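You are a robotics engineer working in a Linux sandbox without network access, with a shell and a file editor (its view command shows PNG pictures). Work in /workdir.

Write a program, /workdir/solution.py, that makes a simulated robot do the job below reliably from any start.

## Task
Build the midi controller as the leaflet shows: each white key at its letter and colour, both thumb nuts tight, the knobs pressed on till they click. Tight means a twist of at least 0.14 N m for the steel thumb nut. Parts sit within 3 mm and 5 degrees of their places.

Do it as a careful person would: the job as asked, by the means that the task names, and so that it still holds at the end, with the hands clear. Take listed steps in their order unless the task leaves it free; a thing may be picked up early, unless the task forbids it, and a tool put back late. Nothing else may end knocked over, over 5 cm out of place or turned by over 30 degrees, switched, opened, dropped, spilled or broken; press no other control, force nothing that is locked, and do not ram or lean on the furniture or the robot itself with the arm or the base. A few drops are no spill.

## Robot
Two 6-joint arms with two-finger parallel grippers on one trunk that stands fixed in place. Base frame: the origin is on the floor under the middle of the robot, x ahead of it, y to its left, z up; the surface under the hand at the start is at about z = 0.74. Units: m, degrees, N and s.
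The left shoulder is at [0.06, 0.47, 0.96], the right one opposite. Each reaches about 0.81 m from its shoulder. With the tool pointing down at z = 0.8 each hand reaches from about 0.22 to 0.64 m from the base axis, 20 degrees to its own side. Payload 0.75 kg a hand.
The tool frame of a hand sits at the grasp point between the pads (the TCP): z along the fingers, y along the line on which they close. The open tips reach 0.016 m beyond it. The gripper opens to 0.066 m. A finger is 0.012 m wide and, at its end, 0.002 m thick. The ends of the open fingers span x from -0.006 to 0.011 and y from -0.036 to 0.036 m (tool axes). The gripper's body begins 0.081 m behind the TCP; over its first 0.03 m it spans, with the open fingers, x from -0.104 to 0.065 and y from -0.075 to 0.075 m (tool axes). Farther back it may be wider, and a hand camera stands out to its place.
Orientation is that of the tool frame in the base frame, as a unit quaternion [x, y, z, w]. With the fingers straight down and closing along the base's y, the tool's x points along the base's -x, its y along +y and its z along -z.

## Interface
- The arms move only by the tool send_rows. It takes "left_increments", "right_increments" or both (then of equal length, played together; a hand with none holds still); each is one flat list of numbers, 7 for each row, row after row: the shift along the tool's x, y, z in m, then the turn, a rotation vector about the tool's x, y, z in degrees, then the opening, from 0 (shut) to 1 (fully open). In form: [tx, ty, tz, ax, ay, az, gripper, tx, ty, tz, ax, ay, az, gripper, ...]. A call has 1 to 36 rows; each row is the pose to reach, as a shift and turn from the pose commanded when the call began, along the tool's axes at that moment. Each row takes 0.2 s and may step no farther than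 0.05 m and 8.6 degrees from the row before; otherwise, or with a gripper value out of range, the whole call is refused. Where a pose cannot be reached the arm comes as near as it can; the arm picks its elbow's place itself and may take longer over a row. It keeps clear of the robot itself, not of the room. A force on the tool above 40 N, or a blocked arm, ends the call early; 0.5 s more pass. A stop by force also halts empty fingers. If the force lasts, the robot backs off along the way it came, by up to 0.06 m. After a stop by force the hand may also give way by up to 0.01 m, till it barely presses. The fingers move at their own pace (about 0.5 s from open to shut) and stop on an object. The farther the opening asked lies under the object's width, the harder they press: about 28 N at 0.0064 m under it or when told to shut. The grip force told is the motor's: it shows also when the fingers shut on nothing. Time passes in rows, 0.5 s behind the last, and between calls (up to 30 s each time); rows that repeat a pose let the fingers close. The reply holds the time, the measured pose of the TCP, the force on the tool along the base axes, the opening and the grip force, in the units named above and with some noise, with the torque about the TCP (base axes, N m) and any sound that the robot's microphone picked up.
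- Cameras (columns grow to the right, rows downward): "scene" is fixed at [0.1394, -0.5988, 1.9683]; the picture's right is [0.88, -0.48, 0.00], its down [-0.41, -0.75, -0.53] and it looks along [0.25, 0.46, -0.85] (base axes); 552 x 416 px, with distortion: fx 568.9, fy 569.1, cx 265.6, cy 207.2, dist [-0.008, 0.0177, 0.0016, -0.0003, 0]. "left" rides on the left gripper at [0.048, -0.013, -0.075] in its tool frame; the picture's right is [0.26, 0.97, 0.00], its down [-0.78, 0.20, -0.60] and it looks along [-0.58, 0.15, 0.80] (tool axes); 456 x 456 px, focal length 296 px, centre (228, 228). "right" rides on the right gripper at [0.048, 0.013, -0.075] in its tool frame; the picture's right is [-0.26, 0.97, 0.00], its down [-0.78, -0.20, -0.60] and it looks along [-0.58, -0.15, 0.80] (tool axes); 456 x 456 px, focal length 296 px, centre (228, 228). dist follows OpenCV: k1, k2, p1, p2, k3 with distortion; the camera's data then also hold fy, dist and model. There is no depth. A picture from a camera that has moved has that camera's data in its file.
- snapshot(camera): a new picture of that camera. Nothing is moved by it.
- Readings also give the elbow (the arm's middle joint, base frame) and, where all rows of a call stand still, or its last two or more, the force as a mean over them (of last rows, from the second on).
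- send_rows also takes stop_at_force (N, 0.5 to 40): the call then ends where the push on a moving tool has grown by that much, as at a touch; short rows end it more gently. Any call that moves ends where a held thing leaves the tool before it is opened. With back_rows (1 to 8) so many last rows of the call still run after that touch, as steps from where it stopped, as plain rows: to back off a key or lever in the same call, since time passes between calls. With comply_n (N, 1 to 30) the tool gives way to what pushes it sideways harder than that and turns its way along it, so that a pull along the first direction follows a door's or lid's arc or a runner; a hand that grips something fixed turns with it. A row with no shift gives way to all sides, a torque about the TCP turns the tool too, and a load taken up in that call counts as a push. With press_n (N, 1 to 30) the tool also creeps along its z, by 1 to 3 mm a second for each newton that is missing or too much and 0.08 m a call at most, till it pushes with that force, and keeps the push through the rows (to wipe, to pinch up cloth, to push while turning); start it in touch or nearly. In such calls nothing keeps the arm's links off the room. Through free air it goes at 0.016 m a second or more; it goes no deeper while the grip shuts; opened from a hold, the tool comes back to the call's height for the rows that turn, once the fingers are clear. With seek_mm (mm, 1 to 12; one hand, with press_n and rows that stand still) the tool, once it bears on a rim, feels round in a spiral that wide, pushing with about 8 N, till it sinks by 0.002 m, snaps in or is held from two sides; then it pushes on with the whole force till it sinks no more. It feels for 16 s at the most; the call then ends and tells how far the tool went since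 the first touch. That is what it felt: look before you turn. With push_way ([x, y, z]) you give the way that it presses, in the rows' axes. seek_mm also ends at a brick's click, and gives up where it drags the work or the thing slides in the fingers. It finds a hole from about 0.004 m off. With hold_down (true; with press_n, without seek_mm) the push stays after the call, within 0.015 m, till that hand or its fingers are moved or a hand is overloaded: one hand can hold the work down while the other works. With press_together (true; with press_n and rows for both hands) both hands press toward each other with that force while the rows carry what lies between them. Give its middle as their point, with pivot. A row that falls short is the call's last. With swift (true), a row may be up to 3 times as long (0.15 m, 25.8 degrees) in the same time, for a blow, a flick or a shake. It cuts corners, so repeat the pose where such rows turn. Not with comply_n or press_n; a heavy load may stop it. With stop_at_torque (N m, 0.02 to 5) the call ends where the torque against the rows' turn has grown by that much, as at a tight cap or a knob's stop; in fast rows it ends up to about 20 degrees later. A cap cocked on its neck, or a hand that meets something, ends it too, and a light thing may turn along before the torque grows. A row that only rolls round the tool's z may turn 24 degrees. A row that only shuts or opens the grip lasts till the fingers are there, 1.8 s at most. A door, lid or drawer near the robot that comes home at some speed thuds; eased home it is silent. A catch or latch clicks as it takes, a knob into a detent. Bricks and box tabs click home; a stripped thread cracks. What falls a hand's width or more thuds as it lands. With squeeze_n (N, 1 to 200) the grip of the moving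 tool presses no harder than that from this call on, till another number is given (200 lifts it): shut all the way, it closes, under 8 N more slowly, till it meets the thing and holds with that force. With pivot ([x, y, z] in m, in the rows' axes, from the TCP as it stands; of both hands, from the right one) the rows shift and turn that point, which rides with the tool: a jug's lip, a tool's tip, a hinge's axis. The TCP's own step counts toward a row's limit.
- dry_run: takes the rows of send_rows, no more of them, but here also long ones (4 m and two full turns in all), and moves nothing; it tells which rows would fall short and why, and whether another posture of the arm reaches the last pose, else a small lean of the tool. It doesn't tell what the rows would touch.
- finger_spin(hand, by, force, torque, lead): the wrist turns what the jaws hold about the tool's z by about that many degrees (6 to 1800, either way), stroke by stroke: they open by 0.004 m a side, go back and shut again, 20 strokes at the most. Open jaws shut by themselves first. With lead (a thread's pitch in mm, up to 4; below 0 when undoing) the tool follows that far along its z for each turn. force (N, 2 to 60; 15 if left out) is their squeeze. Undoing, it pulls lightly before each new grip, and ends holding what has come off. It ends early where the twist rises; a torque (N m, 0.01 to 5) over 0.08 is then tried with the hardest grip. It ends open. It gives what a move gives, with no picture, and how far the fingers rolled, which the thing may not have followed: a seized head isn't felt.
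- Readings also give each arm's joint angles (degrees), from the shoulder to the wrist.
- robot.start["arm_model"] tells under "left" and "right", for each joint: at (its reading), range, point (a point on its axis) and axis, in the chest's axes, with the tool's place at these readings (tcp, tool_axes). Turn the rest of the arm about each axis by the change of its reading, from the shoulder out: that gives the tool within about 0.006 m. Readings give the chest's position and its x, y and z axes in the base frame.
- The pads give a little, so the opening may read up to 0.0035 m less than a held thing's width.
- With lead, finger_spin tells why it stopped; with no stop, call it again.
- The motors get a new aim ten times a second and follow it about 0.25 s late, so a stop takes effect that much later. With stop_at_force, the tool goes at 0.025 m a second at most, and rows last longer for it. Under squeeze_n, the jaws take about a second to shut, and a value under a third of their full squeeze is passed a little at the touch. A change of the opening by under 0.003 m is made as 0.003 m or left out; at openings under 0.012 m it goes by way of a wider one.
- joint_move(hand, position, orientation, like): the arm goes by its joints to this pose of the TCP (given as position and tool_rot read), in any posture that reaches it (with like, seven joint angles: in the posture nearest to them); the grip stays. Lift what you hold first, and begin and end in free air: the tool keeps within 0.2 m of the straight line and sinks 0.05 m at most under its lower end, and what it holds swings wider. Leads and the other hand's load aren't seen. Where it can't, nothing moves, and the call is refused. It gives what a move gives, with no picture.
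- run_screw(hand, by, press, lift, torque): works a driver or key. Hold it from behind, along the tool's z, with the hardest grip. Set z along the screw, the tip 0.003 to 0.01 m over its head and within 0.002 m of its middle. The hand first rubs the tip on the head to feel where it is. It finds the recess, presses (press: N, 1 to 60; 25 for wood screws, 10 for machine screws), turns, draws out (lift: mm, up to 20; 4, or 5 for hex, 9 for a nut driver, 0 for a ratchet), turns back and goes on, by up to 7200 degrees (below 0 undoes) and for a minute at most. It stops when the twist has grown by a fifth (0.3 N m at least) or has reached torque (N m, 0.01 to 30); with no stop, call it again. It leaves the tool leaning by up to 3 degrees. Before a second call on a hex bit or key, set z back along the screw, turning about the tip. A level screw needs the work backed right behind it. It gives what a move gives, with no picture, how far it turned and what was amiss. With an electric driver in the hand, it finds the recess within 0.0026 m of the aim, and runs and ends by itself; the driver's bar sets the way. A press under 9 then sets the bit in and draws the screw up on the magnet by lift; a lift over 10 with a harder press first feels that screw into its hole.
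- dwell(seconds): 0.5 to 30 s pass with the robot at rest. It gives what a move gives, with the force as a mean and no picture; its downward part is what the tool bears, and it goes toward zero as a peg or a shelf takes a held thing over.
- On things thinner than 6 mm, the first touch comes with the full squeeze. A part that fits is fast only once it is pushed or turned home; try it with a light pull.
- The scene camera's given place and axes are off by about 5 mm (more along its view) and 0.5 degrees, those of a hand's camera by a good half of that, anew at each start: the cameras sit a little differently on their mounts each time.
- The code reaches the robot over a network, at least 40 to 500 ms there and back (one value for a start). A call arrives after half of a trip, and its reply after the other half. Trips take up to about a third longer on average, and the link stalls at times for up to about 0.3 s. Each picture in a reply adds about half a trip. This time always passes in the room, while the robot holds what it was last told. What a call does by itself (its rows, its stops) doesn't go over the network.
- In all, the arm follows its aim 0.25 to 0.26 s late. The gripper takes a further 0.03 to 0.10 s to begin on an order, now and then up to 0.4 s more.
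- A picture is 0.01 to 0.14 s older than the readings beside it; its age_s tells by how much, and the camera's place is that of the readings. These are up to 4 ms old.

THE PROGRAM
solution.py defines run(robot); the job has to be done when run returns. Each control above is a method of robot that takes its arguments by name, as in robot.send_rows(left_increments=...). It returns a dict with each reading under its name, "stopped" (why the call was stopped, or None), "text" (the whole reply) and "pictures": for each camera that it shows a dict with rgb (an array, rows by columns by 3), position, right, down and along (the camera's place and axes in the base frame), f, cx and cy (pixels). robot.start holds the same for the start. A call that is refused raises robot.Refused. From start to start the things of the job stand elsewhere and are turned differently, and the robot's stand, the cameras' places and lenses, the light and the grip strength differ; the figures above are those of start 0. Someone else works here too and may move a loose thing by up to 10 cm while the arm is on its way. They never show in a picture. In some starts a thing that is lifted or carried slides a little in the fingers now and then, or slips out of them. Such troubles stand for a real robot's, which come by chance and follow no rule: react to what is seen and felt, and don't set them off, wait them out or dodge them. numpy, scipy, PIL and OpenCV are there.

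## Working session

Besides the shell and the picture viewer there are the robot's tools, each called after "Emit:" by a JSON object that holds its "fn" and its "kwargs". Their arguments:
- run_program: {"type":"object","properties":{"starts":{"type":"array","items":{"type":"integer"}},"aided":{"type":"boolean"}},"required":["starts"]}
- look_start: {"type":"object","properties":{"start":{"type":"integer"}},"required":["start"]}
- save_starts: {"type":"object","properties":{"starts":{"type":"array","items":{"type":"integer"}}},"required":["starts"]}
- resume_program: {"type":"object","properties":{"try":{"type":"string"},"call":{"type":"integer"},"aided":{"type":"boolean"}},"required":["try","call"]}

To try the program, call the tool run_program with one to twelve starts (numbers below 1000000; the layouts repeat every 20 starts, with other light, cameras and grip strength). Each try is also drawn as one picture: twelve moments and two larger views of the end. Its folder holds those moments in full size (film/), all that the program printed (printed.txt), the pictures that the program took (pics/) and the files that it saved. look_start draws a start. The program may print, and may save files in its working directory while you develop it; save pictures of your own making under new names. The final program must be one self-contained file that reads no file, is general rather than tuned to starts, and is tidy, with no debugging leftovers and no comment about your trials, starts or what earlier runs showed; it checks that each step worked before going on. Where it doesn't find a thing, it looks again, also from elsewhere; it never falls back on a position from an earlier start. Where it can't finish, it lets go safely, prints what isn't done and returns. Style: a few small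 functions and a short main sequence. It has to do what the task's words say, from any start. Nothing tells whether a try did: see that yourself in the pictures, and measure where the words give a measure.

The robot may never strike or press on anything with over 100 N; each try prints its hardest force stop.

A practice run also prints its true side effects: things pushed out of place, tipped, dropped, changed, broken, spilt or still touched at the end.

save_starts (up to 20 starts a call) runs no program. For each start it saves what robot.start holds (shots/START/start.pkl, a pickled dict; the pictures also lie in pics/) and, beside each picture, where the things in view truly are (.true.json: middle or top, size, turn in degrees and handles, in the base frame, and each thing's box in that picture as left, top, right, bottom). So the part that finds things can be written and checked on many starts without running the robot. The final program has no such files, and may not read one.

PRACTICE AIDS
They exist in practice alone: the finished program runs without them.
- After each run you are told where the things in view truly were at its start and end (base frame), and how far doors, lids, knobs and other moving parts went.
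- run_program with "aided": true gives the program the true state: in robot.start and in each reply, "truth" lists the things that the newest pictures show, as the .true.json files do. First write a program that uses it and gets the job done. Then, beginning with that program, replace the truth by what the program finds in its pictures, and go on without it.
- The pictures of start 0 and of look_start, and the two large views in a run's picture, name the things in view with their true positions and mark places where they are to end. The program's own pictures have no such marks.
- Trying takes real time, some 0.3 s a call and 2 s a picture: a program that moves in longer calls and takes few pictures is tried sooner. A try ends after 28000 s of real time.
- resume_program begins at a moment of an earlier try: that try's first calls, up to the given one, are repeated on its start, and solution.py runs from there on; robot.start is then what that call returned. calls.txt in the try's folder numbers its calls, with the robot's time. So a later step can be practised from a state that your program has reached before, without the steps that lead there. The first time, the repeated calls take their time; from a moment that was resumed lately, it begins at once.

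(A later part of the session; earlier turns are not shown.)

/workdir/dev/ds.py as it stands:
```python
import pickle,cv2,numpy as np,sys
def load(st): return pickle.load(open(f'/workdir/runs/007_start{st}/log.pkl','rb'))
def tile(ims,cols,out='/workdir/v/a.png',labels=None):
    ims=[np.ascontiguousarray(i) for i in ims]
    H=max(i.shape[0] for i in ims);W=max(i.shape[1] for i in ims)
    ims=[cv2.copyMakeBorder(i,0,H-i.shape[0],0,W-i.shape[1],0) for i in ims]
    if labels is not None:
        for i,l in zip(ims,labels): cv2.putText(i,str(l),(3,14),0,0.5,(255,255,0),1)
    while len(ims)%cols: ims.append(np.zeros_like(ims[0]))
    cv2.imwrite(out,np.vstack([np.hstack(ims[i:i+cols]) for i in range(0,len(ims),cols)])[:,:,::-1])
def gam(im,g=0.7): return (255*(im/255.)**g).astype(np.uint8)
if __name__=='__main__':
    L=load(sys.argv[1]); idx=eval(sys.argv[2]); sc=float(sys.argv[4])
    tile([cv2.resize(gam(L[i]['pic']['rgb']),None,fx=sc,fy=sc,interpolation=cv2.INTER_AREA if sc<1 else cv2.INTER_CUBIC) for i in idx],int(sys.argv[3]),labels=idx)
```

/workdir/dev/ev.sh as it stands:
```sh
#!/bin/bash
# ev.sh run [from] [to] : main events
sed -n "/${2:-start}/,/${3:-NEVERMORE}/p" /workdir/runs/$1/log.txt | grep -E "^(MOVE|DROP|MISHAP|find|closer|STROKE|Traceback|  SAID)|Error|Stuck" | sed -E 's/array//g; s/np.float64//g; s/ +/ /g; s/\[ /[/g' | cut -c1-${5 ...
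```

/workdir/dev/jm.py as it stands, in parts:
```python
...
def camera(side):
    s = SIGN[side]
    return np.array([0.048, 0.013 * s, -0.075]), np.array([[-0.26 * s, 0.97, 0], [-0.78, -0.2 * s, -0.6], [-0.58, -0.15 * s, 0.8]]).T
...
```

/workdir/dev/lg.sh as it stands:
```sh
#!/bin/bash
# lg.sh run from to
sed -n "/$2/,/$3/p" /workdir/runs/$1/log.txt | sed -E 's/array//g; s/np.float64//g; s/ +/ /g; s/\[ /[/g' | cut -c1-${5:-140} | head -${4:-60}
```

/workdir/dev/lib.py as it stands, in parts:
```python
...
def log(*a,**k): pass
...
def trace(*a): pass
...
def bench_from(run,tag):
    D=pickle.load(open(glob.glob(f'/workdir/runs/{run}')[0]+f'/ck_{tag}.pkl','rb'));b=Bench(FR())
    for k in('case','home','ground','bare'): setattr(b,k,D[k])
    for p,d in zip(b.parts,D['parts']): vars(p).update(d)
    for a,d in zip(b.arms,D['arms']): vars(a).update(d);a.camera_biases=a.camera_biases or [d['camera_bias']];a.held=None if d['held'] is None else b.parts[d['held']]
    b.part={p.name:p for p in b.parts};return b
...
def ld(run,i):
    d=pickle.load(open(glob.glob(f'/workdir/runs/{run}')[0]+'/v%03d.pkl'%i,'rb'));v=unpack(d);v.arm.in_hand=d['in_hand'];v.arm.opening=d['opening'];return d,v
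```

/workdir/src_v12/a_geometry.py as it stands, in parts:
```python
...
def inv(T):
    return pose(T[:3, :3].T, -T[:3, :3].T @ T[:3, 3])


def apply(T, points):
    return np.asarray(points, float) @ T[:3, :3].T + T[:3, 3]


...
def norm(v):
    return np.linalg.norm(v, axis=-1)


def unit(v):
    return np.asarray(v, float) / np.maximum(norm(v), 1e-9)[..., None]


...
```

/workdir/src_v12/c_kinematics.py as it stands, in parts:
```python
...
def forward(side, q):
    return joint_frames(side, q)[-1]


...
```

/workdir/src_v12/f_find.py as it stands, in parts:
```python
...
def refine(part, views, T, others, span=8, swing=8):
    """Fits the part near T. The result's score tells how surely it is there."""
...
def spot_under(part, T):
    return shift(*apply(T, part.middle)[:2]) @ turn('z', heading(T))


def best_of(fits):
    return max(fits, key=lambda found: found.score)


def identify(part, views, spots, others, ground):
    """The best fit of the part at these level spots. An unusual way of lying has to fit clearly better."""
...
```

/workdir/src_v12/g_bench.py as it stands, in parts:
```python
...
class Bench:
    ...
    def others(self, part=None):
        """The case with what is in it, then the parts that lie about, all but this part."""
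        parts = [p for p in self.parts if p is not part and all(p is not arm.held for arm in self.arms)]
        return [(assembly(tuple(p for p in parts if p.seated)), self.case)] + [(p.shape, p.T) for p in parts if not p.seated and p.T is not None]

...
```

```bash
cd /workdir; grep -n "STUD_TIP\|SHAFT_TIP\|HINGE_TIP" src/d_kit.py | head -4; cat > /tmp/a.py <<'E'
import re,glob,collections,numpy as np
S=collections.defaultdict(list)
for f in sorted(glob.glob('/workdir/runs/03[016]_*/log.txt')):
    L=open(f).read().split('\n');cur=None;ends=[]
    for l in L:
        if l.startswith('MOVE'):
            cur=('nut' if 'nut' in l else 'knob' if 'knob' in l else 'black' if '#' in l else 'white' if 'key' in l else 'rail' if 'rail' in l else 'strip') if 'seat' in l else None;ends=[]
        elif cur and l.startswith('  end'):
            n=[float(x) for x in re.findall(r'-?\d+\.?\d*(?:e-?\d+)?',l.replace('np.float64',''))];ends.append(max(n[2:-1:3]))
        elif cur and l.startswith('  seat') and ends:
            S[cur,'last'].append(ends[-1]);S[cur,'retried']+=ends[:-1];ends=[]
for k in sorted(S):
    v=np.sort(S[k]).round(1);print(k,len(v),v if k[1]=='retried' else v[-12:])
E
python3 /tmp/a.py
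cat > /tmp/a.py <<'E'
from lib import *
import pickle
# rises after a look in lower_in: look followed by send_rows w/ higher aim while gripping
for d in sorted(glob.glob('/workdir/runs/03[016]_*')):
    try: T=pickle.load(open(d+'/trace.pkl','rb'))
    except Exception as e: continue
    out=[]
    for i in range(2,len(T)-2):
        t=T[i]
        if t['kind']=='reply' and t['call']=='send_rows' and t['g']>8:
            p=T[i-1]
            if p['side']!=t['side']: continue
            a=forward(t['side'],p['q'])[:3,3];b=forward(t['side'],t['planned'])[:3,3];c=forward(t['side'],t['q'])[:3,3]
            if abs(b[2]-a[2]-15)<1.2 and norm((b-a)[:2])<1.5: out.append((t['n'],round(t['w']),round(c[2]-a[2],1),round(t['F'][2])))
    print(d.split('/')[-1],[tuple(float(x) for x in o[1:]) for o in out])
E
dev/py /tmp/a.py | grep -v '\[\]' | sed 's/\.0,/,/g; s/\.0)/)/g'
```

```text
6:PITCH, HINGE_X, HOLE_X, KEY_BED, HINGE_TIP = 23.5, 59.55, 61.95, 19.5, 39.0
7:STUD_X, STUD_Y, STUD_TIP, CHEEK_TOP = 55.55, 106.5, 60.0, 39.5
14:SHAFTS, SHAFT_Y, RAIL_TOP, SHAFT_TIP, KNOB_TOP = {'orange': -66.3, 'green': -26.3}, 2.2, 9.5, 23.0, 17.0
25:        s.block(circle(STUD_X, STUD_Y * side, 2.5, 6), 38, STUD_TIP)
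('black', 'last') 175 [3.1 3.1 3.2 3.2 3.3 3.5 3.5 3.5 3.6 3.6 3.8 6.5]
('black', 'retried') 9 [ 5.   6.   6.7  7.4 15.2 16.8 18.  19.2 20.3]
('knob', 'last') 70 [1.9 2.  2.  2.1 2.4 2.5 2.6 2.6 2.8 2.9 3.7 3.8]
('knob', 'retried') 9 [ 8.   8.9  9.2  9.4  9.5  9.8 10.  10.1 10.8]
('nut', 'last') 70 [2.5 2.5 2.6 2.6 2.7 2.7 2.8 2.8 2.8 3.1 3.2 6.3]
('nut', 'retried') 19 [3.5 3.9 4.3 4.7 5.7 6.  6.3 6.7 7.  7.5 7.7 7.8 7.8 7.9 8.1 8.2 8.4 8.4
 9.1]
('rail', 'last') 35 [2.7 2.7 2.8 2.8 3.1 3.2 3.2 3.6 4.2 4.3 4.4 5.8]
('rail', 'retried') 1 [14.9]
('strip', 'last') 35 [0.7 0.7 0.7 0.8 1.  1.  1.  1.2 1.2 1.6 2.  2.4]
('strip', 'retried') 0 []
('white', 'last') 281 [3.5 3.5 3.6 3.6 3.6 3.7 3.9 3.9 4.  4.4 4.5 5.7]
('white', 'retried') 16 [ 5.3  5.5  6.2  7.3  7.4  7.9  8.6  9.   9.1  9.3 11.4 11.5 12.1 15.4
 16.  16.7]
030_start40 [(10, 11.1, -4), (10, 10.2, -4), (10, 11.7, -4), (10, 9.6, -4), (10, 8.3, -4)]
030_start41 [(10, 9.8, -4), (18, 11, -4), (18, 8.9, -4)]
030_start43 [(10, 10.8, -4), (19, 8.7, -3)]
030_start44 [(10, 12.5, -3), (10, 10.5, -3), (10, 12.3, -4), (18, 13.3, -3)]
030_start45 [(10, 11.2, -4), (10, 10.1, -5), (10, 10.8, -4), (10, 10.1, -3)]
030_start47 [(21, 12.8, -4), (21, 13.4, -3), (10, 9.8, -4), (10, 12, -4), (10, 13.1, -3), (10, 12.1, -3), (10, 13.5, -3), (19, 6, -4), (19, 6.4, -4)]
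030_start50 [(10, 11.1, -4)]
030_start53 [(10, 12, -4), (10, 10.8, -3), (10, 11.4, -4), (46, 8, -6), (18, 9.7, -4), (18, 8.7, -4)]
030_start55 [(21, 12.3, -3), (10, 11.6, -3)]
030_start59 [(11, 12.5, -4), (45, 8.8, -8)]
030_start66 [(21, 7.5, -4), (21, 10.6, -3), (10, 12.1, -4), (19, 9.6, -4), (19, 8.8, -5)]
031_start49 [(21, 13.9, -3), (10, 10.2, -4), (45, 8.3, -4)]
031_start51 [(21, 12.6, -4), (21, 12.4, 1)]
031_start52 [(10, 9.3, -6), (10, 10.6, -3), (19, 9.7, -4)]
031_start56 [(10, 10, -5), (45, 8.5, -5), (45, 9, -4)]
031_start57 [(21, 12.6, -4), (10, 9.6, -4), (45, 8.9, -4)]
031_start60 [(12, 15.3, -2)]
031_start68 [(20, 7.3, -4)]
031_start70 [(10, 10.9, -3), (10, 9.8, -3), (10, 9.8, -3), (10, 9.2, -4), (10, 10.7, -4), (10, 11.3, -4), (10, 10, -4), (19, 9.8, -4)]
031_start78 [(10, 8.8, -4)]
036_start100 [(10, 10.1, -5), (10, 10.7, -4)]
036_start103 [(22, 7.6, -6), (10, 12.1, -4), (10, 11.2, -4), (10, 11.3, -4), (10, 12.9, -3), (10, 11.6, -4), (10, 10.9, -4)]
036_start104 [(19, 1.1, -8), (19, 0.2, 16), (19, -1.3, 18), (19, 1.5, -12)]
036_start108 [(19, 0.2, -9)]
036_start110 [(10, 15, -3)]
036_start111 [(10, 11.6, -4), (10, 12.3, -3), (10, 12, -3), (19, 11.1, -4), (19, 2.2, -11), (19, 10.5, -4), (19, 12.2, -3)]
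036_start112 [(21, 12.1, -3), (10, 11.8, -4), (10, 9.9, -5), (10, 11.3, -4)]
036_start113 [(21, 11.3, -4), (10, 11.9, -4)]
036_start114 [(11, 11.9, -3), (11, 11.8, -4), (10, 8.7, -5)]
```

```bash
cd /workdir; dev/ev.sh 036_start108 "MOVE left thumb" NEVER 100 150 | grep -v SAID; dev/lg.sh 036_start108 "MOVE green knob" NEVER 40 130
```

```text
MOVE left thumb nut right [1.43 0. 5. ] 20 1 (([380., -44., 749.]), 0) t 1460.3
MOVE left thumb nut left [1.79 0. 5. ] 25 1 seat t 1046.5
MISHAP stopped in row 6 (left hand): the force on the tool passed its limit at 40 N (the readings are from after the stop); the commanded pose is now 
MISHAP stopped (left hand): the force on the tool passed its limit at 40 N (the readings are from after the stop); the commanded pose is now the measu
MISHAP stopped (left hand): the force on the tool passed its limit at 44 N (the readings are from after the stop); the commanded pose is now the measu
MISHAP stopped (left hand): the force on the tool passed its limit at 40 N (the readings are from after the stop); the commanded pose is now the measu
MISHAP stopped (left hand): the force on the tool passed its limit at 50 N (the readings are from after the stop); the commanded pose is now the measu
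MISHAP stopped (left hand): the force on the tool passed its limit at 40 N (the readings are from after the stop); the commanded pose is now the measu
MISHAP stopped (left hand): the force on the tool passed its limit at 42 N (the readings are from after the stop); the commanded pose is now the measu
MISHAP stopped (left hand): the force on the tool passed its limit at 41 N (the readings are from after the stop); the commanded pose is now the measu
MISHAP stopped (left hand): the force on the tool passed its limit at 40 N (the readings are from after the stop); the commanded pose is now the measu
MISHAP stopped (left hand): the force on the tool passed its limit at 40 N (the readings are from after the stop); the commanded pose is now the measu
MISHAP stopped (left hand): the arm was blocked (hand on something outside); the commanded pose is now the measured one
MOVE left thumb nut left [1.79 0. 5. ] 25 1 seat t 1665.6
MISHAP the fingers missed
find left thumb nut [((1.05), ([547., 109., 749.])), ((1.07), ([547., 109., 749.])), ((0.02), ([529., 75., 798.]))] 3
closer left thumb nut False 1.04 [546.49 109.56 748.81] [-0. -0. 1.]
MOVE left thumb nut left [1.79 0. 5. ] 25 1 seat t 1745.2
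STROKE left 16 [-0.07 0.5 -0.87] t 1807.0
MOVE right thumb nut left [8.8 0. -4. ] -40 0 (([380., -52., 749.]), 0) t 2182.7
MOVE right thumb nut right [1.43 0. 5. ] 20 1 seat t 1731.2
STROKE right 21 [-0.34 -0.04 -0.94] t 2277.3
MOVE orange knob right [2.5 0. 5. ] 35 1 seat t 2610.9
MOVE green knob right [2.86 0. 5. ] 40 1 seat t 2659.0
MISHAP the green knob is not where it was
find green knob [((1.02), ([393., -415., 749.])), ((1.01), ([393., -415., 749.])), ((0.0), ([537., -4., 799.]))] 1
closer green knob False 0.82 [393.44 -413.2 750.51] [0.08 0.99 0.08]
MOVE green knob right [2.86 0. 5. ] 40 1 seat t 2721.5
MISHAP the green knob is not where it was
find green knob [((1.03), ([393., -414., 749.])), ((1.03), ([393., -414., 749.])), ((0.0), ([537., -4., 805.]))] 1
closer green knob False 0.94 [393.12 -414.83 750.78] [0.13 0.99 -0.06]
MOVE green knob right [2.86 0. 5. ] 40 1 seat t 2752.3
MISHAP the green knob is not where it was
find green knob [((1.03), ([393., -414., 749.])), ((1.03), ([393., -415., 750.])), ((0.0), ([537., -4., 805.]))] 1
closer green knob False 0.86 [393.28 -414.71 750.37] [0.11 0.99 -0.08]
MOVE green knob right [2.86 0. 5. ] 40 1 seat t 2784.0
MISHAP the green knob is not where it was
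find green knob [((1.0), ([394., -415., 749.])), ((1.02), ([394., -415., 749.])), ((0.0), ([537., -4., 805.]))] 1
closer green knob False 0.88 [395.3 -398. 748.85] [-0.11 -0.99 0.08]
MOVE green knob right [2.5 0. 5. ] 35 1 seat t 2814.6
MOVE green knob right [2.86 0. 5. ] 40 1 seat t 2659.0
 part green knob 0.18 0.91 50 [-1.17 -0.18 1.74 -0.12 2.67 -0. ]
 shot 136 fetch green knob
MISHAP the green knob is not where it was
 case 0.75 1580 (([-0.74, -0.67, 0.49, -0.51, -0.66, -0.11]), (0.6))
 seat green knob 0.0 0.16 9 [0. -0.05 -1.95]
find green knob [((1.02), ([393., -415., 749.])), ((1.01), ([393., -415., 749.])), ((0.0), ([537., -4., 799.]))] 1
closer green knob False 0.82 [393.44 -413.2 750.51] [0.08 0.99 0.08]
 shot 137 closer green knob
 shot 138 closer green knob
MOVE green knob right [2.86 0. 5. ] 40 1 seat t 2721.5
 part green knob 0.18 0.89 49 [-0.01 -0.18 0.19 0.84 2.49 0. ]
 shot 139 fetch green knob
MISHAP the green knob is not where it was
 case 0.74 1562 (([-0.02, 0.21, -0.16, 0.01, 0.01, -0.01]), (0.5))
 seat green knob 0.0 0.19 9 [-0.15 0.03 4.08]
find green knob [((1.03), ([393., -414., 749.])), ((1.03), ([393., -414., 749.])), ((0.0), ([537., -4., 805.]))] 1
closer green knob False 0.94 [393.12 -414.83 750.78] [0.13 0.99 -0.06]
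 shot 140 closer green knob
 shot 141 closer green knob
MOVE green knob right [2.86 0. 5. ] 40 1 seat t 2752.3
 part green knob 0.18 0.91 50 [-0.51 -0.46 1.98 -1.15 2.47 0. ]
 shot 142 fetch green knob
MISHAP the green knob is not where it was
 case 0.75 1572 (([0.2 , -0.19, 0.25, -0.01, -0.03, -0.01]), (0.7))
 seat green knob 0.0 0.13 5 [-0.05 0.08 3.79]
find green knob [((1.03), ([393., -414., 749.])), ((1.03), ([393., -415., 750.])), ((0.0), ([537., -4., 805.]))] 1
closer green knob False 0.86 [393.28 -414.71 750.37] [0.11 0.99 -0.08]
 shot 143 closer green knob
 shot 144 closer green knob
MOVE green knob right [2.86 0. 5. ] 40 1 seat t 2784.0
 part green knob 0.18 0.91 50 [-1.09 -0.56 1.38 -0.18 2.42 0. ]
 shot 145 fetch green knob
MISHAP the green knob is not where it was
 case 0.75 1573 (([-0.35, 0.23, -0.03, 0.01, 0.02, 0.02]), (0.7))
 seat green knob 0.0 0.14 6 [-0.09 0.06 3.82]
find green knob [((1.0), ([394., -415., 749.])), ((1.02), ([394., -415., 749.])), ((0.0), ([537., -4., 805.]))] 1
closer green knob False 0.88 [395.3 -398. 748.85] [-0.11 -0.99 0.08]
 shot 146 closer green knob
 shot 147 closer green knob
```

```bash
cd /workdir; for r in 103 107 113 106; do echo == $r; dev/lg.sh 036_start$r "CHECKPOINT green" NEVER 40 150; done
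```

```text
== 103
CHECKPOINT green knob 2148 cpu 213
 case 0.73 1384 (([0.01, -0.07, 0.81, 0.32, -0.68, 0.15]), (1.0))
settle 0 [0.03 -0.7 -0.85 -0.01 -0.7 -0.87]
 pull 0 [1.95 -2.07 -2.25] [-4. -6.2 2.8]
 pull 1.5 [6.39 -3.28 -2.53] [-4. -4.9 1.1]
 pull 1.5 [6.69 -2.29 -3.86] [-6.8 -6. 1.1]
 pull 3.0 [6.67 -0.95 -3.76] [-9.3 -6.1 4.1]
 pull 4.5 [6.91 0.57 -3.94] [-11.8 -6.2 5. ]
 pull 6.0 [6.91 0.97 -3.94] [-11.5 -5.3 4.8]
 pull 7.5 [6.85 1.82 -3.63] [-12.1 -5.3 4.9]
 pull 9.0 [6.97 1.72 -3.74] [-14.3 -7.2 7.2]
 pull 10.5 [7.01 2.85 -4.12] [-14.1 -4.6 6.9]
 pull 12.0 [7.11 3.04 -4.22] [-16.7 -4.2 8.1]
 pull 13.5 [7.31 3.23 -4.22] [-16.6 -2.5 8.5]
 pull 15.0 [7.2 4.03 -4.21] [-19.5 -3.7 8.7]
 pull 16.5 [7.36 3.79 -4.22] [-21.1 -6. 8.9]
 pull 18.0 [7.56 4.28 -4.32] [-22.1 -3.5 10.9]
 pull 19.5 [8.07 5.05 -4.1 ] [-22.9 -5.9 11.9]
 pull 21.0 [8.26 5.44 -4.2 ] [-26.2 -5. 13.7]
 pull 22.5 [8.37 5.64 -4.4 ] [-27.2 -5.7 14.5]
 SAID 2174 ['stopped in row 5 (right hand): the arm was blocked (hand on something outside); the commanded pose is now the measured one']
Traceback (most recent call last):
 File "solution.py", line 2147, in run
 if b.home is None: build(b)
 ~~~~~^^^
 File "solution.py", line 2071, in build
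 push_back(bench)
 ~~~~~~~~~^^^^^^^
 File "solution.py", line 2035, in push_back
 drag(arm, (way + 7) * bench.case[:3, 0])
 ~~~~^^^^^^^^^^^^^^^^^^^^^^^^^^^^^^^^^^^^
 File "solution.py", line 2011, in drag
 arm.push(pose(at=min(done + 3, norm(way)) * along) @ start, force * slanted)
 ~~~~~~~~^^^^^^^^^^^^^^^^^^^^^^^^^^^^^^^^^^^^^^^^^^^^^^^^^^^^^^^^^^^^^^^^^^^^
 File "solution.py", line 751, in push
 self.follow(np.linspace(self.planned, q + levers @ force / STIFFNESS, 4)[1:], rest=2)
 ~~~~~~~~~~~^^^^^^^^^^^^^^^^^^^^^^^^^^^^^^^^^^^^^^^^^^^^^^^^^^^^^^^^^^^^^^^^^^^^^^^^^^
 File "solution.py", line 684, in follow
 self.send(aims + [last] * rest)
 ~~~~~~~~~^^^^^^^^^^^^^^^^^^^^^^
== 107
CHECKPOINT green knob 1808 cpu 239
 case 0.68 1267 (([-0.54, -0.14, -0.9 , -0.02, -0.49, -0.01]), (0.3))
settle 1 [-0.01 -0.09 -1.19 -0.01 -0.09 -1.26]
 pull 0 [2.73 -2.01 -1.98] [-3.9 -5.2 2. ]
 pull 0.0 [4.43 -1.16 -1.75] [-3.4 -5.8 2.2]
 pull 1.5 [6.79 -1.29 -2.92] [-5.6 -6. 3.1]
 pull 1.5 [7.09 -0.77 -3.93] [-8.3 -6.6 3.3]
 pull 3.0 [6.86 -0.08 -4.15] [-8.5 -6.8 3.2]
 pull 4.5 [6.71 1.52 -4.22] [-8.5 -1.9 3.1]
 pull 6.0 [6.82 1.32 -4.34] [-9.8 -4.6 2.5]
 pull 7.5 [6.9 1.22 -4.36] [-13. -5.7 6. ]
 pull 9.0 [7.01 1.63 -4.43] [-14.9 -7.5 5.7]
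 pull 10.5 [7.09 2.23 -4.34] [-15.5 -6.1 6.9]
 pull 12.0 [6.96 3.43 -4.33] [-16.5 -5.8 6.4]
 pull 13.5 [7.53 4.84 -4.39] [-16.1 -2.2 8.9]
 pull 15.0 [7.74 4.45 -4.4 ] [-17.5 -2.5 8.7]
 pull 16.5 [7.83 4.65 -4.5 ] [-22.4 -5.5 10.3]
 pull 18.0 [8.02 5.16 -4.5 ] [-23.8 -8.2 11.9]
 pull 19.5 [7.81 5.76 -4.59] [-23.5 -5.4 11.3]
 pull 21.0 [7.91 6.16 -4.58] [-25.2 -6. 13.2]
 pull 22.5 [8.39 6.97 -4.86] [-24.9 -3.7 12.5]
 pull 24.0 [8.8 6.98 -4.84] [-27.9 -6.4 14.5]
 SAID 1840 ['stopped in row 5 (right hand): the arm was blocked (hand on something outside); the commanded pose is now the measured one']
Traceback (most recent call last):
 File "solution.py", line 2147, in run
 if b.home is None: build(b)
 ~~~~~^^^
 File "solution.py", line 2071, in build
 push_back(bench)
 ~~~~~~~~~^^^^^^^
 File "solution.py", line 2035, in push_back
 drag(arm, (way + 7) * bench.case[:3, 0])
 ~~~~^^^^^^^^^^^^^^^^^^^^^^^^^^^^^^^^^^^^
 File "solution.py", line 2011, in drag
 arm.push(pose(at=min(done + 3, norm(way)) * along) @ start, force * slanted)
 ~~~~~~~~^^^^^^^^^^^^^^^^^^^^^^^^^^^^^^^^^^^^^^^^^^^^^^^^^^^^^^^^^^^^^^^^^^^^
 File "solution.py", line 751, in push
 self.follow(np.linspace(self.planned, q + levers @ force / STIFFNESS, 4)[1:], rest=2)
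 ~~~~~~~~~~~^^^^^^^^^^^^^^^^^^^^^^^^^^^^^^^^^^^^^^^^^^^^^^^^^^^^^^^^^^^^^^^^^^^^^^^^^^
 File "solution.py", line 684, in follow
== 113
CHECKPOINT green knob 1946 cpu 297
 case 0.68 1285 (([-0.15, -0.43, -0.2 , 0.14, -0.75, 0.1 ]), (0.4))
settle 0 [-0.03 -0.55 -1.77 0.01 -0.55 -1.79]
 pull 0 [1.91 -1.19 -1.7 ] [-4.4 -4. 2. ]
 pull 1.5 [7.7 -4.72 -2.04] [-4.6 -4.2 2.5]
 pull 1.5 [7.75 -1.65 -3.98] [-7.7 -7.3 2.2]
 pull 3.0 [7.79 -1.75 -3.95] [-8.1 -6.4 3.5]
 pull 4.5 [8. 0.26 -3.77] [-8.1 -3. 3. ]
 pull 6.0 [8.1 0.36 -3.87] [-10.7 -3.8 3.7]
 pull 7.5 [8.2 0.57 -3.86] [-11.4 -3.5 5.9]
 pull 9.0 [8.4 0.96 -3.87] [-12.9 -4.8 5.4]
 pull 10.5 [8.56 1.41 -3.96] [-16.6 -6.1 8.1]
 pull 12.0 [8.55 2.11 -3.88] [-16.1 -3. 7.8]
 pull 13.5 [8.64 2.01 -3.89] [-19.2 -6.1 9.5]
 pull 15.0 [9.15 2.79 -4.19] [-17.3 -4.8 9.3]
 pull 16.5 [9.36 3.19 -4.3 ] [-19.5 -2.2 10.6]
 pull 18.0 [9.56 3.28 -4.3 ] [-21.5 -3.5 11.3]
 pull 19.5 [9.58 3.78 -4.3 ] [-23.1 -4.9 13.6]
 pull 21.0 [10. 4.64 -4.31] [-24.4 -4.4 13.4]
 pull 22.5 [10.21 5.13 -4.31] [-26.2 -4.1 14.6]
 pull 24.0 [40.36 -23.77 -9.1 ] [-14.8 -5.7 6.7]
 case 0.67 1423 (([1.96, -0.85, 0.62, -0.47, -0.28, 2.81]), (1.1))
 back [-7.07 0.03 1.09 -0.54 -0.48 3.35]
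CHECKPOINT end 1977 cpu 298
== 106
CHECKPOINT green knob 1888 cpu 233
 case 0.64 1193 (([-1.22, -0.57, 0.52, 0.06, -0.64, -0.06]), (1.0))
settle 1 [0.38 -0.15 0.78 0.43 -0.14 0.81]
 pull 0 [2.4 -1.29 -2.57] [-5.3 -7.1 1.9]
 pull 0.0 [3.89 -1.86 -2.68] [-5.1 -6.6 1.7]
 pull 1.5 [6.96 -2.42 -4.08] [-7.5 -7.1 2.4]
 pull 1.5 [6.92 -1.24 -5.41] [-8.9 -7.8 1.6]
 pull 3.0 [6.89 -0.34 -5.84] [-6.6 -5.4 1.4]
 pull 4.5 [6.92 -0.97 -7.28] [-9.9 -7.8 2.2]
 pull 6.0 [7.01 -0.68 -7.69] [-9.1 -4.5 1. ]
 pull 7.5 [7.19 -0.77 -8.12] [-10.8 -5.1 2.9]
 pull 9.0 [7.17 -0.58 -8.25] [-13.3 -5.1 4.8]
 pull 10.5 [7.36 0.13 -8.25] [-13.1 -3.8 4.4]
 pull 12.0 [7.78 -0.77 -8.23] [-16.6 -8.7 4.8]
 pull 13.5 [15.56 -4.8 -8.25] [-14.5 -7.1 6. ]
 pull 13.5 [21.77 -3.8 -8.29] [-15.3 -8.2 5.7]
 pull 13.5 [27.7 -4.09 -8.14] [-15.9 -8.1 5.4]
 pull 13.5 [33.71 -2.8 -8.19] [-16.4 -8.1 5.6]
 pull 13.5 [41.23 -1.88 -8.3 ] [-15.7 -8.4 6.9]
 case 0.65 1423 (([4.28, -0.22, -0.8 , -0.27, -0.6 , 0.6 ]), (0.3))
 back [-5.06 12.51 0.26 -0.12 -0.77 7.82]
CHECKPOINT end 1921 cpu 235
```

```bash
cd /workdir; ls runs/036_start103/film; cat dev/m5.py dev/m10.py; sed -n 1,50p src/d_kit.py; python3 dev/sh2.py 036_start108:136,137,138,145
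```

```text
00_0s.png
01_81s.png
02_142s.png
03_321s.png
04_495s.png
05_844s.png
06_1048s.png
07_1430s.png
08_1759s.png
09_2396s.png
10_2796s.png
11_3183s.png
import traceback
def run(robot):
    b=dev_bench(robot);st=which(robot);log('start',st)
    try:
        if b.home is None: build(b)
        else:
            for p in b.parts:
                persist(b,p,advance,lambda:p.seated and p.fast);checkpoint(b,p.name)
    except Exception as e:
        print(traceback.format_exc()[-300:]);log(traceback.format_exc())
    checkpoint(b,'end')
    withdraw(b)
    print(sum(p.seated and p.fast for p in b.parts),'of 19',b.robot.n)
import traceback
def run(robot):
    b=dev_bench(robot);st=which(robot);log('start',st)
    try:
        survey(b);checkpoint(b,'survey');prepare(b);checkpoint(b,'drawn')
        push_back(b)
        pull(b,b.home@shift(-40));push_back(b)
    except Exception as e:
        print(traceback.format_exc()[-300:]);log(traceback.format_exc())
    withdraw(b)
# ---------------------------------------------------------------- the kit
# A part's origin is the middle of its underside, x runs along it. The case's x runs from its letters to its hinge pins.

MAT_Z, TABLE_Z = 749.0, 740.0
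BRIGHT, DARK, RED = (1, 1, 1), (-1, -1, -1), (1, -0.5, -0.5)
PITCH, HINGE_X, HOLE_X, KEY_BED, HINGE_TIP = 23.5, 59.55, 61.95, 19.5, 39.0
STUD_X, STUD_Y, STUD_TIP, CHEEK_TOP = 55.55, 106.5, 60.0, 39.5
# letter: label colour, the label's hue against the mat, and the two sides of the key's shank
WHITE_KEYS = {'C': ((200, 50, 50), (1.10, 0.02), -1.65, 11.05), 'D': ((235, 130, 45), (0.62, -0.28), -6.33, 6.33),
              'E': ((235, 200, 55), (0.27, -0.80), -11.05, 1.65), 'F': ((80, 170, 70), (-0.40, -0.42), -0.95, 11.05),
              'G': ((50, 165, 165), (-0.52, 0.12), -4.34, 7.67), 'A': ((60, 100, 190), (-0.20, 0.56), -7.67, 4.34),
              'B': ((150, 70, 185), (0.52, 0.70), -11.05, 0.95), 'high C': ((230, 100, 150), (0.64, 0.28), -11.05, 11.05)}
BLACK_KEYS = {'C#': 72.83, 'D#': 44.65, 'F#': 3.36, 'G#': -23.5, 'A#': -50.36}
SHAFTS, SHAFT_Y, RAIL_TOP, SHAFT_TIP, KNOB_TOP = {'orange': -66.3, 'green': -26.3}, 2.2, 9.5, 23.0, 17.0


def label_y(letter):
    return (3.5 - list(WHITE_KEYS).index(letter)) * PITCH


def case_shape():
    s = Shape()
    for side in (-1, 1):
        s.block(rect(-87.1, 78.05, 95.2 * side, 117.8 * side), 0, 38.9)
        s.block(circle(STUD_X, STUD_Y * side, 2.5, 6), 38, STUD_TIP)
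        top = lifted([(-87.1, 95.4 * side), (-87.1, 117.65 * side), (78.05, 117.65 * side), (78.05, 95.4 * side)][::-side], 38.9)
        for i in range(4):
            s.edge(top[i], top[(i + 1) % 4], (1, -0.8, -0.2) if i < 3 else (1, 0, -0.5), 4)
    for x0, x1, z, contrast in ((-60.35, -48.5, 19.55, RED), (2.55, 12.45, 19.55, RED), (51.6, 67.2, 19.4, BRIGHT)):
        s.block(rect(x0, x1, -94.45, 94.45), 0, z)
        s.loop(rect(x0, x1, -94.45, 94.45), z, contrast)
    for x0, x1, z in ((69.3, 78.5, 38.7), (-87.4, -74.9, 19.0), (-87, 78, 9.0), (-36, -34.1, 12.8), (-10.9, -9, 12.8)):
        s.block(rect(x0, x1, -94.45, 94.45), 0, z)
    for letter, (colour, _, _, _) in WHITE_KEYS.items():
        s.loop(rect(-85.65, -75.65, label_y(letter) - 6, label_y(letter) + 6), 19.0, np.array(colour) - 0.7 * np.mean(colour))
    return s


def white_key_shape(letter):
    colour, _, y0, y1 = WHITE_KEYS[letter]
    s = Shape()
    s.block(rect(-69.9, -25.1, -11.05, 11.05), 0, 15)
    s.block(rect(-30, 69.9, y0, y1), 0, 15)
    outline = list(dict.fromkeys([(-69.9, -11.05), (-25.1, -11.05), (-25.1, y0), (69.9, y0), (69.9, y1), (-25.1, y1), (-25.1, 11.05), (-69.9, 11.05)]))
    top = lifted(outline, 15)
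    for a, b in zip(top, np.roll(top, -1, 0)):
        s.edge(a, b, BRIGHT, 2.5 if a[1] == b[1] else 1.5)
    s.walls(outline, 0, 15, 6)
    s.loop(rect(-63, -53, -6, 6), 15, np.array(colour) - 230, 2)
    s.loop(circle(HOLE_X, (y0 + y1) / 2, 2.58, 12), 15, DARK)
```

View /workdir/v/a.png

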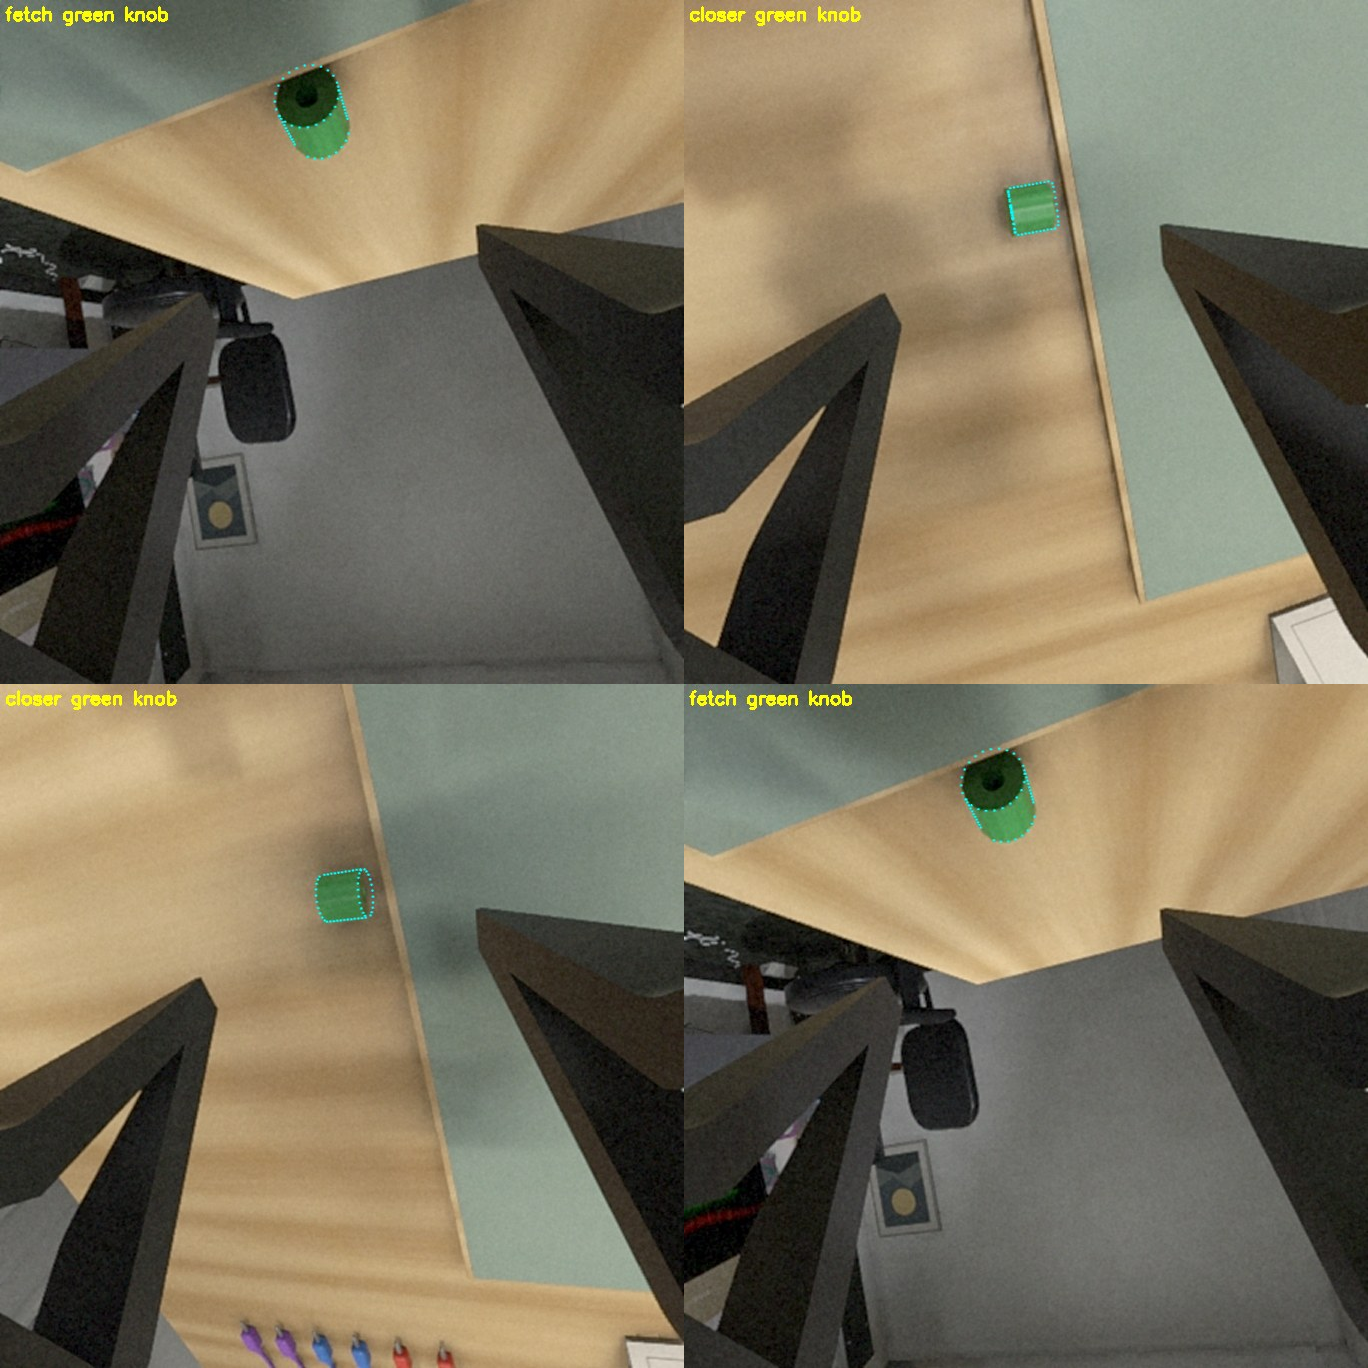

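```bash
cd /workdir; sed -n 1,200p src/f_find.py | grep -n "def " ; sed -n '/^def colour_match/,/^def search/p' src/f_find.py
```

```text
10:def tint(view):
19:def colour_masks(tints):
35:def floor_plan(views, z):
48:def stencil(length, width, yaw):
55:def bars(mask, clutter, length, width, count, zone=True):
73:def best_views(views, points, others, count):
75:    def worth(view):
82:def tints_at(views, points, others):
87:def backdrop(view, points):
93:def stands_out(part, T, views, others):
101:def brightness(view, T, points, others):
105:def wrong_way_up(T, views, others):
115:def pin_shows(seat, view):
122:def colour_match(part, T, views, others):
146:def refine(part, views, T, others, span=8, swing=8):
158:def resting(part, rest, ground):
163:def propped(part, spot, rest, support):
173:def spot_under(part, T):
177:def best_of(fits):
181:def identify(part, views, spots, others, ground):
196:def patches(part, mask, clutter, count, zone=True):
def colour_match(part, T, views, others):
    """How well the colours agree with the part at T, from 0 to 1; a white key's label has to be its own."""
    tints = tints_at(views, apply(T, part.inside), others)
    if not len(tints):
        return 0
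    masks = colour_masks(tints)
    match = min(1, masks['grey' if part.kind == 'white' else part.colour].mean() / {'nut': 0.4, 'knob': 0.5, 'black': 0.6}.get(part.kind, 0.75))
    if part.kind == 'black':
        match *= masks['felt'].mean() < 0.02
    if part.kind == 'knob' and wrong_way_up(T, views, others):
        match *= 0.2
    if part.kind == 'strip':
        board = tints_at(views, apply(T, [(x, y, 2) for x in range(-85, 86, 10) for y in (-8.7, 8.7)]), others)
        match *= len(board) and np.mean(board[:, 0] < -0.15) > 0.3
        match *= abs(T[2, 2]) < 0.85 or (np.mean(tints[:, 0] < -0.15) > 0.6) == (T[2, 2] < 0)  # green below, grey on top
    if part.kind == 'white':
        match *= np.interp(np.percentile(tints[:, 2], 75), (-0.5, 0.2), (0, 1))
        label = tints_at(views, apply(T, [(x, y, 15) for x in (-61, -58, -55) for y in (-4.4, 4.4)]), others) if T[2, 2] > 0.7 else ()
        if len(label) > 2:
            hue = unit(np.median(label[:, :2], 0) - HUES['grey'])
            match *= 1 if hue @ unit(np.subtract(WHITE_KEYS[part.name[:-4]][1], HUES['grey'])) > 0.87 else 0.3
    return match


def refine(part, views, T, others, span=8, swing=8):
    """Fits the part near T. The result's score tells how surely it is there."""
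    views = best_views(views, apply(T, part.inside), others, 3)
    if not views:
        return Fit(T)
    T = slide(views[0], part.shape, T, span, 0.1 if part.round else swing, others)
    found = fit(views, part.shape, T, T, (8, 8, 8, 12, 6 + 6 * part.round, 8), others, (7, 4, 3, 2))
    shown = max(view.shows(apply(found.T, part.inside), others).mean() for view in views)
    found.score = found.share * min(1, found.count / 40, shown / 0.5) * colour_match(part, found.T, views, others) * stands_out(part, found.T, views, others)
    return found


def resting(part, rest, ground):
    """The part turned by rest, with its middle over the origin and its lowest point at height ground."""
    return shift(*-apply(rest, part.middle)[:2], ground - apply(rest, part.corners)[:, 2].min()) @ rest


def propped(part, spot, rest, support):
    """The part turned by rest over a level spot, sloping lengthwise as it would come to lie on these heights."""
    lying = resting(part, rest, 0)
    length, width, _ = np.ptp(apply(lying, part.corners), axis=0)
    under = np.array([(x, y, 0) for x in np.arange(2 - length / 2, length / 2 - 1, CELL) for y in (-0.2 * width, 0.2 * width)])
    tops = support[tuple(cells(apply(spot, under)).T)]
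    height, _, slope = min(((tops + under[:, 0] * np.tan(np.radians(a))).max(), abs(a), a) for a in ((0,) if part.round else range(-30, 31, 2)))
    return shift(z=height) @ spot @ turn('y', slope) @ lying


def spot_under(part, T):
    return shift(*apply(T, part.middle)[:2]) @ turn('z', heading(T))


def best_of(fits):
    return max(fits, key=lambda found: found.score)


def identify(part, views, spots, others, ground):
    """The best fit of the part at these level spots. An unusual way of lying has to fit clearly better."""
    best, support = Fit(None), np.maximum(np.maximum(ground, TABLE_Z), heights(others))
    for rests, odds in RESTS.get(part.kind, LONG_RESTS):
        if best.score > 0.85 * odds:
            break
        for spot, rest in itertools.product(spots, rests):
            for yaw in (0,) if part.round and abs(rest[2, 2]) > 0.99 else (0, 180):
                found = refine(part, views, propped(part, spot @ turn('z', yaw), rest, support), others)
                # the dark floor along the table's edge looks much like a black key
                found.score *= odds * (part.kind != 'black' or on_table(ground, apply(found.T, part.middle), 10))
                best = best_of([best, found])
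    return best


def patches(part, mask, clutter, count, zone=True):
    length, width, _ = np.ptp(part.corners, axis=0) * {'nut': 0.7, 'white': (1, 0.75, 1), 'strip': (1, 0.75, 1)}.get(part.kind, (1, 1.1, 1))
    return bars(mask, clutter, length, width, count, zone)


def search(part, views, plan, others, ground):
```

View /workdir/runs/036_start103/film/11_3183s.png

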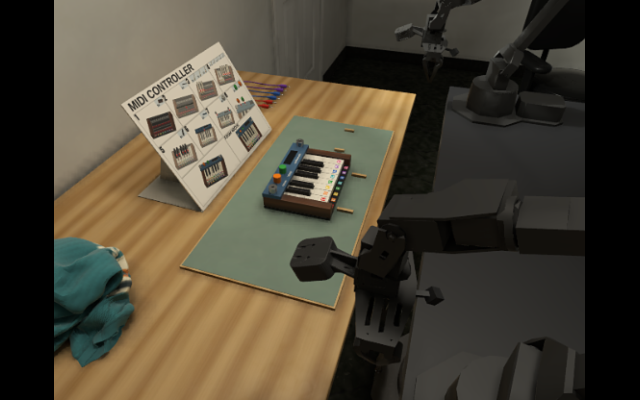

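```bash
cd /workdir; sed -n '/^def best_views/,/^def pin_shows/p' src/f_find.py; grep -n "def ld\|def bench_from\|def unpack" -A8 dev/lib.py | head -50
```

```text
def best_views(views, points, others, count):
    """The views that show these points best: whole, near and from above."""
    def worth(view):
        to = view.camera[:3, 3] - points.mean(0)
        return view.shows(points, others).mean() ** 2 * (0.3 + unit(to)[2]) / norm(to)
    near = [(worth(view), k) for k, view in enumerate(views) if norm(view.camera[:3, 3] - points.mean(0)) < 480]
    return [views[k] for value, k in sorted(near, reverse=True)[:count] if value > 0.25 * max(near)[0] > 0]


def tints_at(views, points, others):
    found = [view.colours(pixel(apply(inv(view.camera), points))[None], tint(view))[0][view.shows(points, others)] for view in views]
    return np.vstack(found)


def backdrop(view, points):
    """The spots of the table that the view shows behind these points."""
    eye = view.camera[:3, 3]
    return eye + (points - eye) * (eye[2] - TABLE_Z) / (eye[2] - points[:, 2:])


def stands_out(part, T, views, others):
    """How well the part at T is set off by bare table round it, from 0 to 1, as far as the table shows there."""
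    around = np.vstack([tints_at([view], backdrop(view, apply(T, part.halo)), [*others, (part.shape, T)]) for view in views])
    if len(around) < 0.15 * len(part.halo) * len(views):
        return 1
    return np.interp(colour_masks(around)['bare'].mean(), (0, 0.45, 0.85, 0.98), (0, 0.7, 0.75, 1))


def brightness(view, T, points, others):
    return tints_at([view], apply(T, points), others)[:, 2]


def wrong_way_up(T, views, others):
    """Whether a view shows a bore in the top of the knob at T, or none in its foot. The two ends have the same outline."""
    for view, z in itertools.product(views, (0, KNOB_TOP)):
        if unit(apply(inv(T), view.camera[:3, 3]) - (0, 0, z))[2] * (1 if z else -1) > 0.4:
            middle, rim = (brightness(view, T, lifted(circle(0, 0, radius), z), others) for radius in (1.8, 5.5))
            if min(len(middle), len(rim)) > 8 and (np.median(rim) - np.percentile(middle, 15) > 0.2) == bool(z):
                return True
    return False


def pin_shows(seat, view):
66:def unpack(d):
67-    if d['rgb'].ndim<3: d=d|dict(rgb=cv2.imdecode(d['rgb'],1))
68-    v=View(d['rgb'],d['camera'],np.unpackbits(d['covered'])[:456*456].reshape(456,456)>0);v.q=d['q'];v.tool=d['tool'];v.arm=_A();v.arm.mat_colour=d['mat'];v.arm.side=d['side'];v.arm.mount=d['mount'];return v
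69-PAL=dict(mat=(90,120,90),grey=(20,20,20),wood=(200,170,110),cheek=(130,70,40),felt=(230,0,0),blue=(60,110,220),orange=(255,140,0),green=(0,220,0),white=(255,255,255))
70-def planpic(m):
71-    im=np.full(m['mat'].shape+(3,),(70,0,70),np.uint8)
72-    for k,c in PAL.items(): im[m[k]]=c
73-    return np.ascontiguousarray(im[::-1,::-1])
74-def log(*a,**k): pass
--
80:def bench_from(run,tag):
81-    D=pickle.load(open(glob.glob(f'/workdir/runs/{run}')[0]+f'/ck_{tag}.pkl','rb'));b=Bench(FR())
82-    for k in('case','home','ground','bare'): setattr(b,k,D[k])
83-    for p,d in zip(b.parts,D['parts']): vars(p).update(d)
84-    for a,d in zip(b.arms,D['arms']): vars(a).update(d);a.camera_biases=a.camera_biases or [d['camera_bias']];a.held=None if d['held'] is None else b.parts[d['held']]
85-    b.part={p.name:p for p in b.parts};return b
86-def pic_view(b,run,name,opening=66):
87-    import json
88-    f=glob.glob(f'/workdir/runs/{run}')[0]+'/pics/'+name;j=json.load(open(f+'.json'));a=b.arms['right' in name]
--
94:def ld(run,i):
95-    d=pickle.load(open(glob.glob(f'/workdir/runs/{run}')[0]+'/v%03d.pkl'%i,'rb'));v=unpack(d);v.arm.in_hand=d['in_hand'];v.arm.opening=d['opening'];return d,v
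```

```bash
cd /workdir; cat > /tmp/a.py <<'E'
from lib import *
b=bench_from('036_start108','orange_knob');part=b.part['green knob'];others=b.others(part)
for ids in ((137,138),(136,137,138),(139,140,141),(142,143,144)):
    ds=[ld('036_start108',i) for i in ids];views=[v for d,v in ds];T=ds[-1][0]['items'][0]
    spots=[spot_under(part,T)]
    f=best_of([refine(part,views,T,others),identify(part,views,spots,others,b.ground)])
    print(ids,round(f.score,2),f.T[:3,2],f.T[:3,3],[round(unit(apply(inv(f.T),v.camera[:3,3])-(0,0,8))[2],2) for v in views])
E
dev/py /tmp/a.py
```

```text
(137, 138) 0.83 [0.08 0.99 0.08] [ 393.45 -413.2   750.5 ] [np.float64(-0.05), np.float64(0.35)]
(136, 137, 138) 0.87 [-0.11 -0.99  0.06] [ 395.26 -397.7   749.29] [np.float64(-0.81), np.float64(0.19), np.float64(-0.21)]
(139, 140, 141) 0.91 [-0.11 -0.99  0.06] [ 395.11 -397.82  749.54] [np.float64(-0.82), np.float64(0.22), np.float64(-0.22)]
(142, 143, 144) 0.89 [-0.11 -0.99  0.07] [ 395.23 -397.82  749.05] [np.float64(-0.8), np.float64(0.21), np.float64(-0.21)]
```

```bash
cd /workdir; for d in runs/036_*; do echo $d $(sed -n '/^start/,/CHECKPOINT drawn/p' $d/log.txt | grep "  pull" | tail -1 | sed -E 's/ +/ /g') '|' $(sed -n '/CHECKPOINT green/,$p' $d/log.txt | grep "  pull" | tail -1| sed -E 's/ +/ /g') '|' $(grep "  back" $d/log.txt | tail -1| sed -E 's/ +/ /g'); done; grep -n "^BAR" src/*.py
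```

```text
runs/036_start100 pull 7.5 [-36.48 1.39 0.75] [13.6 -4.9 -3.9] | pull 13.5 [35.59 6.57 -9.15] [-17.6 6. 7.1] | back [-15.48 4.85 -0.08 0.28 -0.78 2.71]
runs/036_start101 pull 7.5 [-35.66 1.43 1.26] [11.3 -4. -4.8] | pull 18.0 [41.26 10.48 -9.38] [-18. 7.1 10.5] | back [-14.38 -5.52 0.2 0.41 -0.35 -2.55]
runs/036_start103 pull 7.5 [-34.63 0.58 0.9 ] [13.2 5.5 -4.1] | pull 22.5 [ 8.37 5.64 -4.4 ] [-27.2 -5.7 14.5] |
runs/036_start104 pull 7.5 [-37.44 -2.57 0.82] [12.6 6.2 -4.5] | |
runs/036_start106 pull 7.5 [-35.79 -1.77 0.58] [13.7 5.2 -5. ] | pull 13.5 [41.23 -1.88 -8.3 ] [-15.7 -8.4 6.9] | back [-5.06 12.51 0.26 -0.12 -0.77 7.82]
runs/036_start107 pull 7.5 [-37.31 -1.89 0.77] [12.6 6.7 -4.9] | pull 24.0 [ 8.8 6.98 -4.84] [-27.9 -6.4 14.5] |
runs/036_start108 pull 7.5 [-34.93 -0.09 0.75] [14.2 6.6 -4.7] | pull 13.5 [40.3 -1.27 -6.91] [-16.5 -8.6 5.5] | back [-9.55 7.56 0.09 -0.58 -0.6 6.43]
runs/036_start110 pull 7.5 [-34.38 0.38 0.43] [13.8 -5.1 -3.9] | pull 13.5 [38.15 9.28 -7.78] [-15.7 4.6 7.3] | back [-11.16 6.04 0.94 0.46 -0.26 3.22]
runs/036_start111 pull 7.5 [-35.93 3.4 0.9 ] [12.3 -6.1 -4.6] | pull 15.0 [ 39.54 8.88 -13.68] [-15.1 2.9 5.1] | back [-19.95 9.57 0.25 0.47 -0.36 0.99]
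runs/036_start112 pull 7.5 [-36.58 0.36 0.74] [13.2 -6.1 -3.9] | pull 13.5 [34.74 7.68 -8.29] [-15.9 6. 7.8] | back [-20.22 1.74 0.47 0.43 -0.55 1.46]
runs/036_start113 pull 7.5 [-35.09 1.01 0.62] [12.6 8.4 -5.3] | pull 24.0 [ 40.36 -23.77 -9.1 ] [-14.8 -5.7 6.7] | back [-7.07 0.03 1.09 -0.54 -0.48 3.35]
runs/036_start114 pull 7.5 [-33.66 -1.99 0.97] [12.2 -7.5 -4.5] | pull 15.0 [39.98 11.5 -8.95] [-12.5 5. 6.6] | back [-11.12 -1.21 -0.83 0.27 -0.27 -0.07]
```

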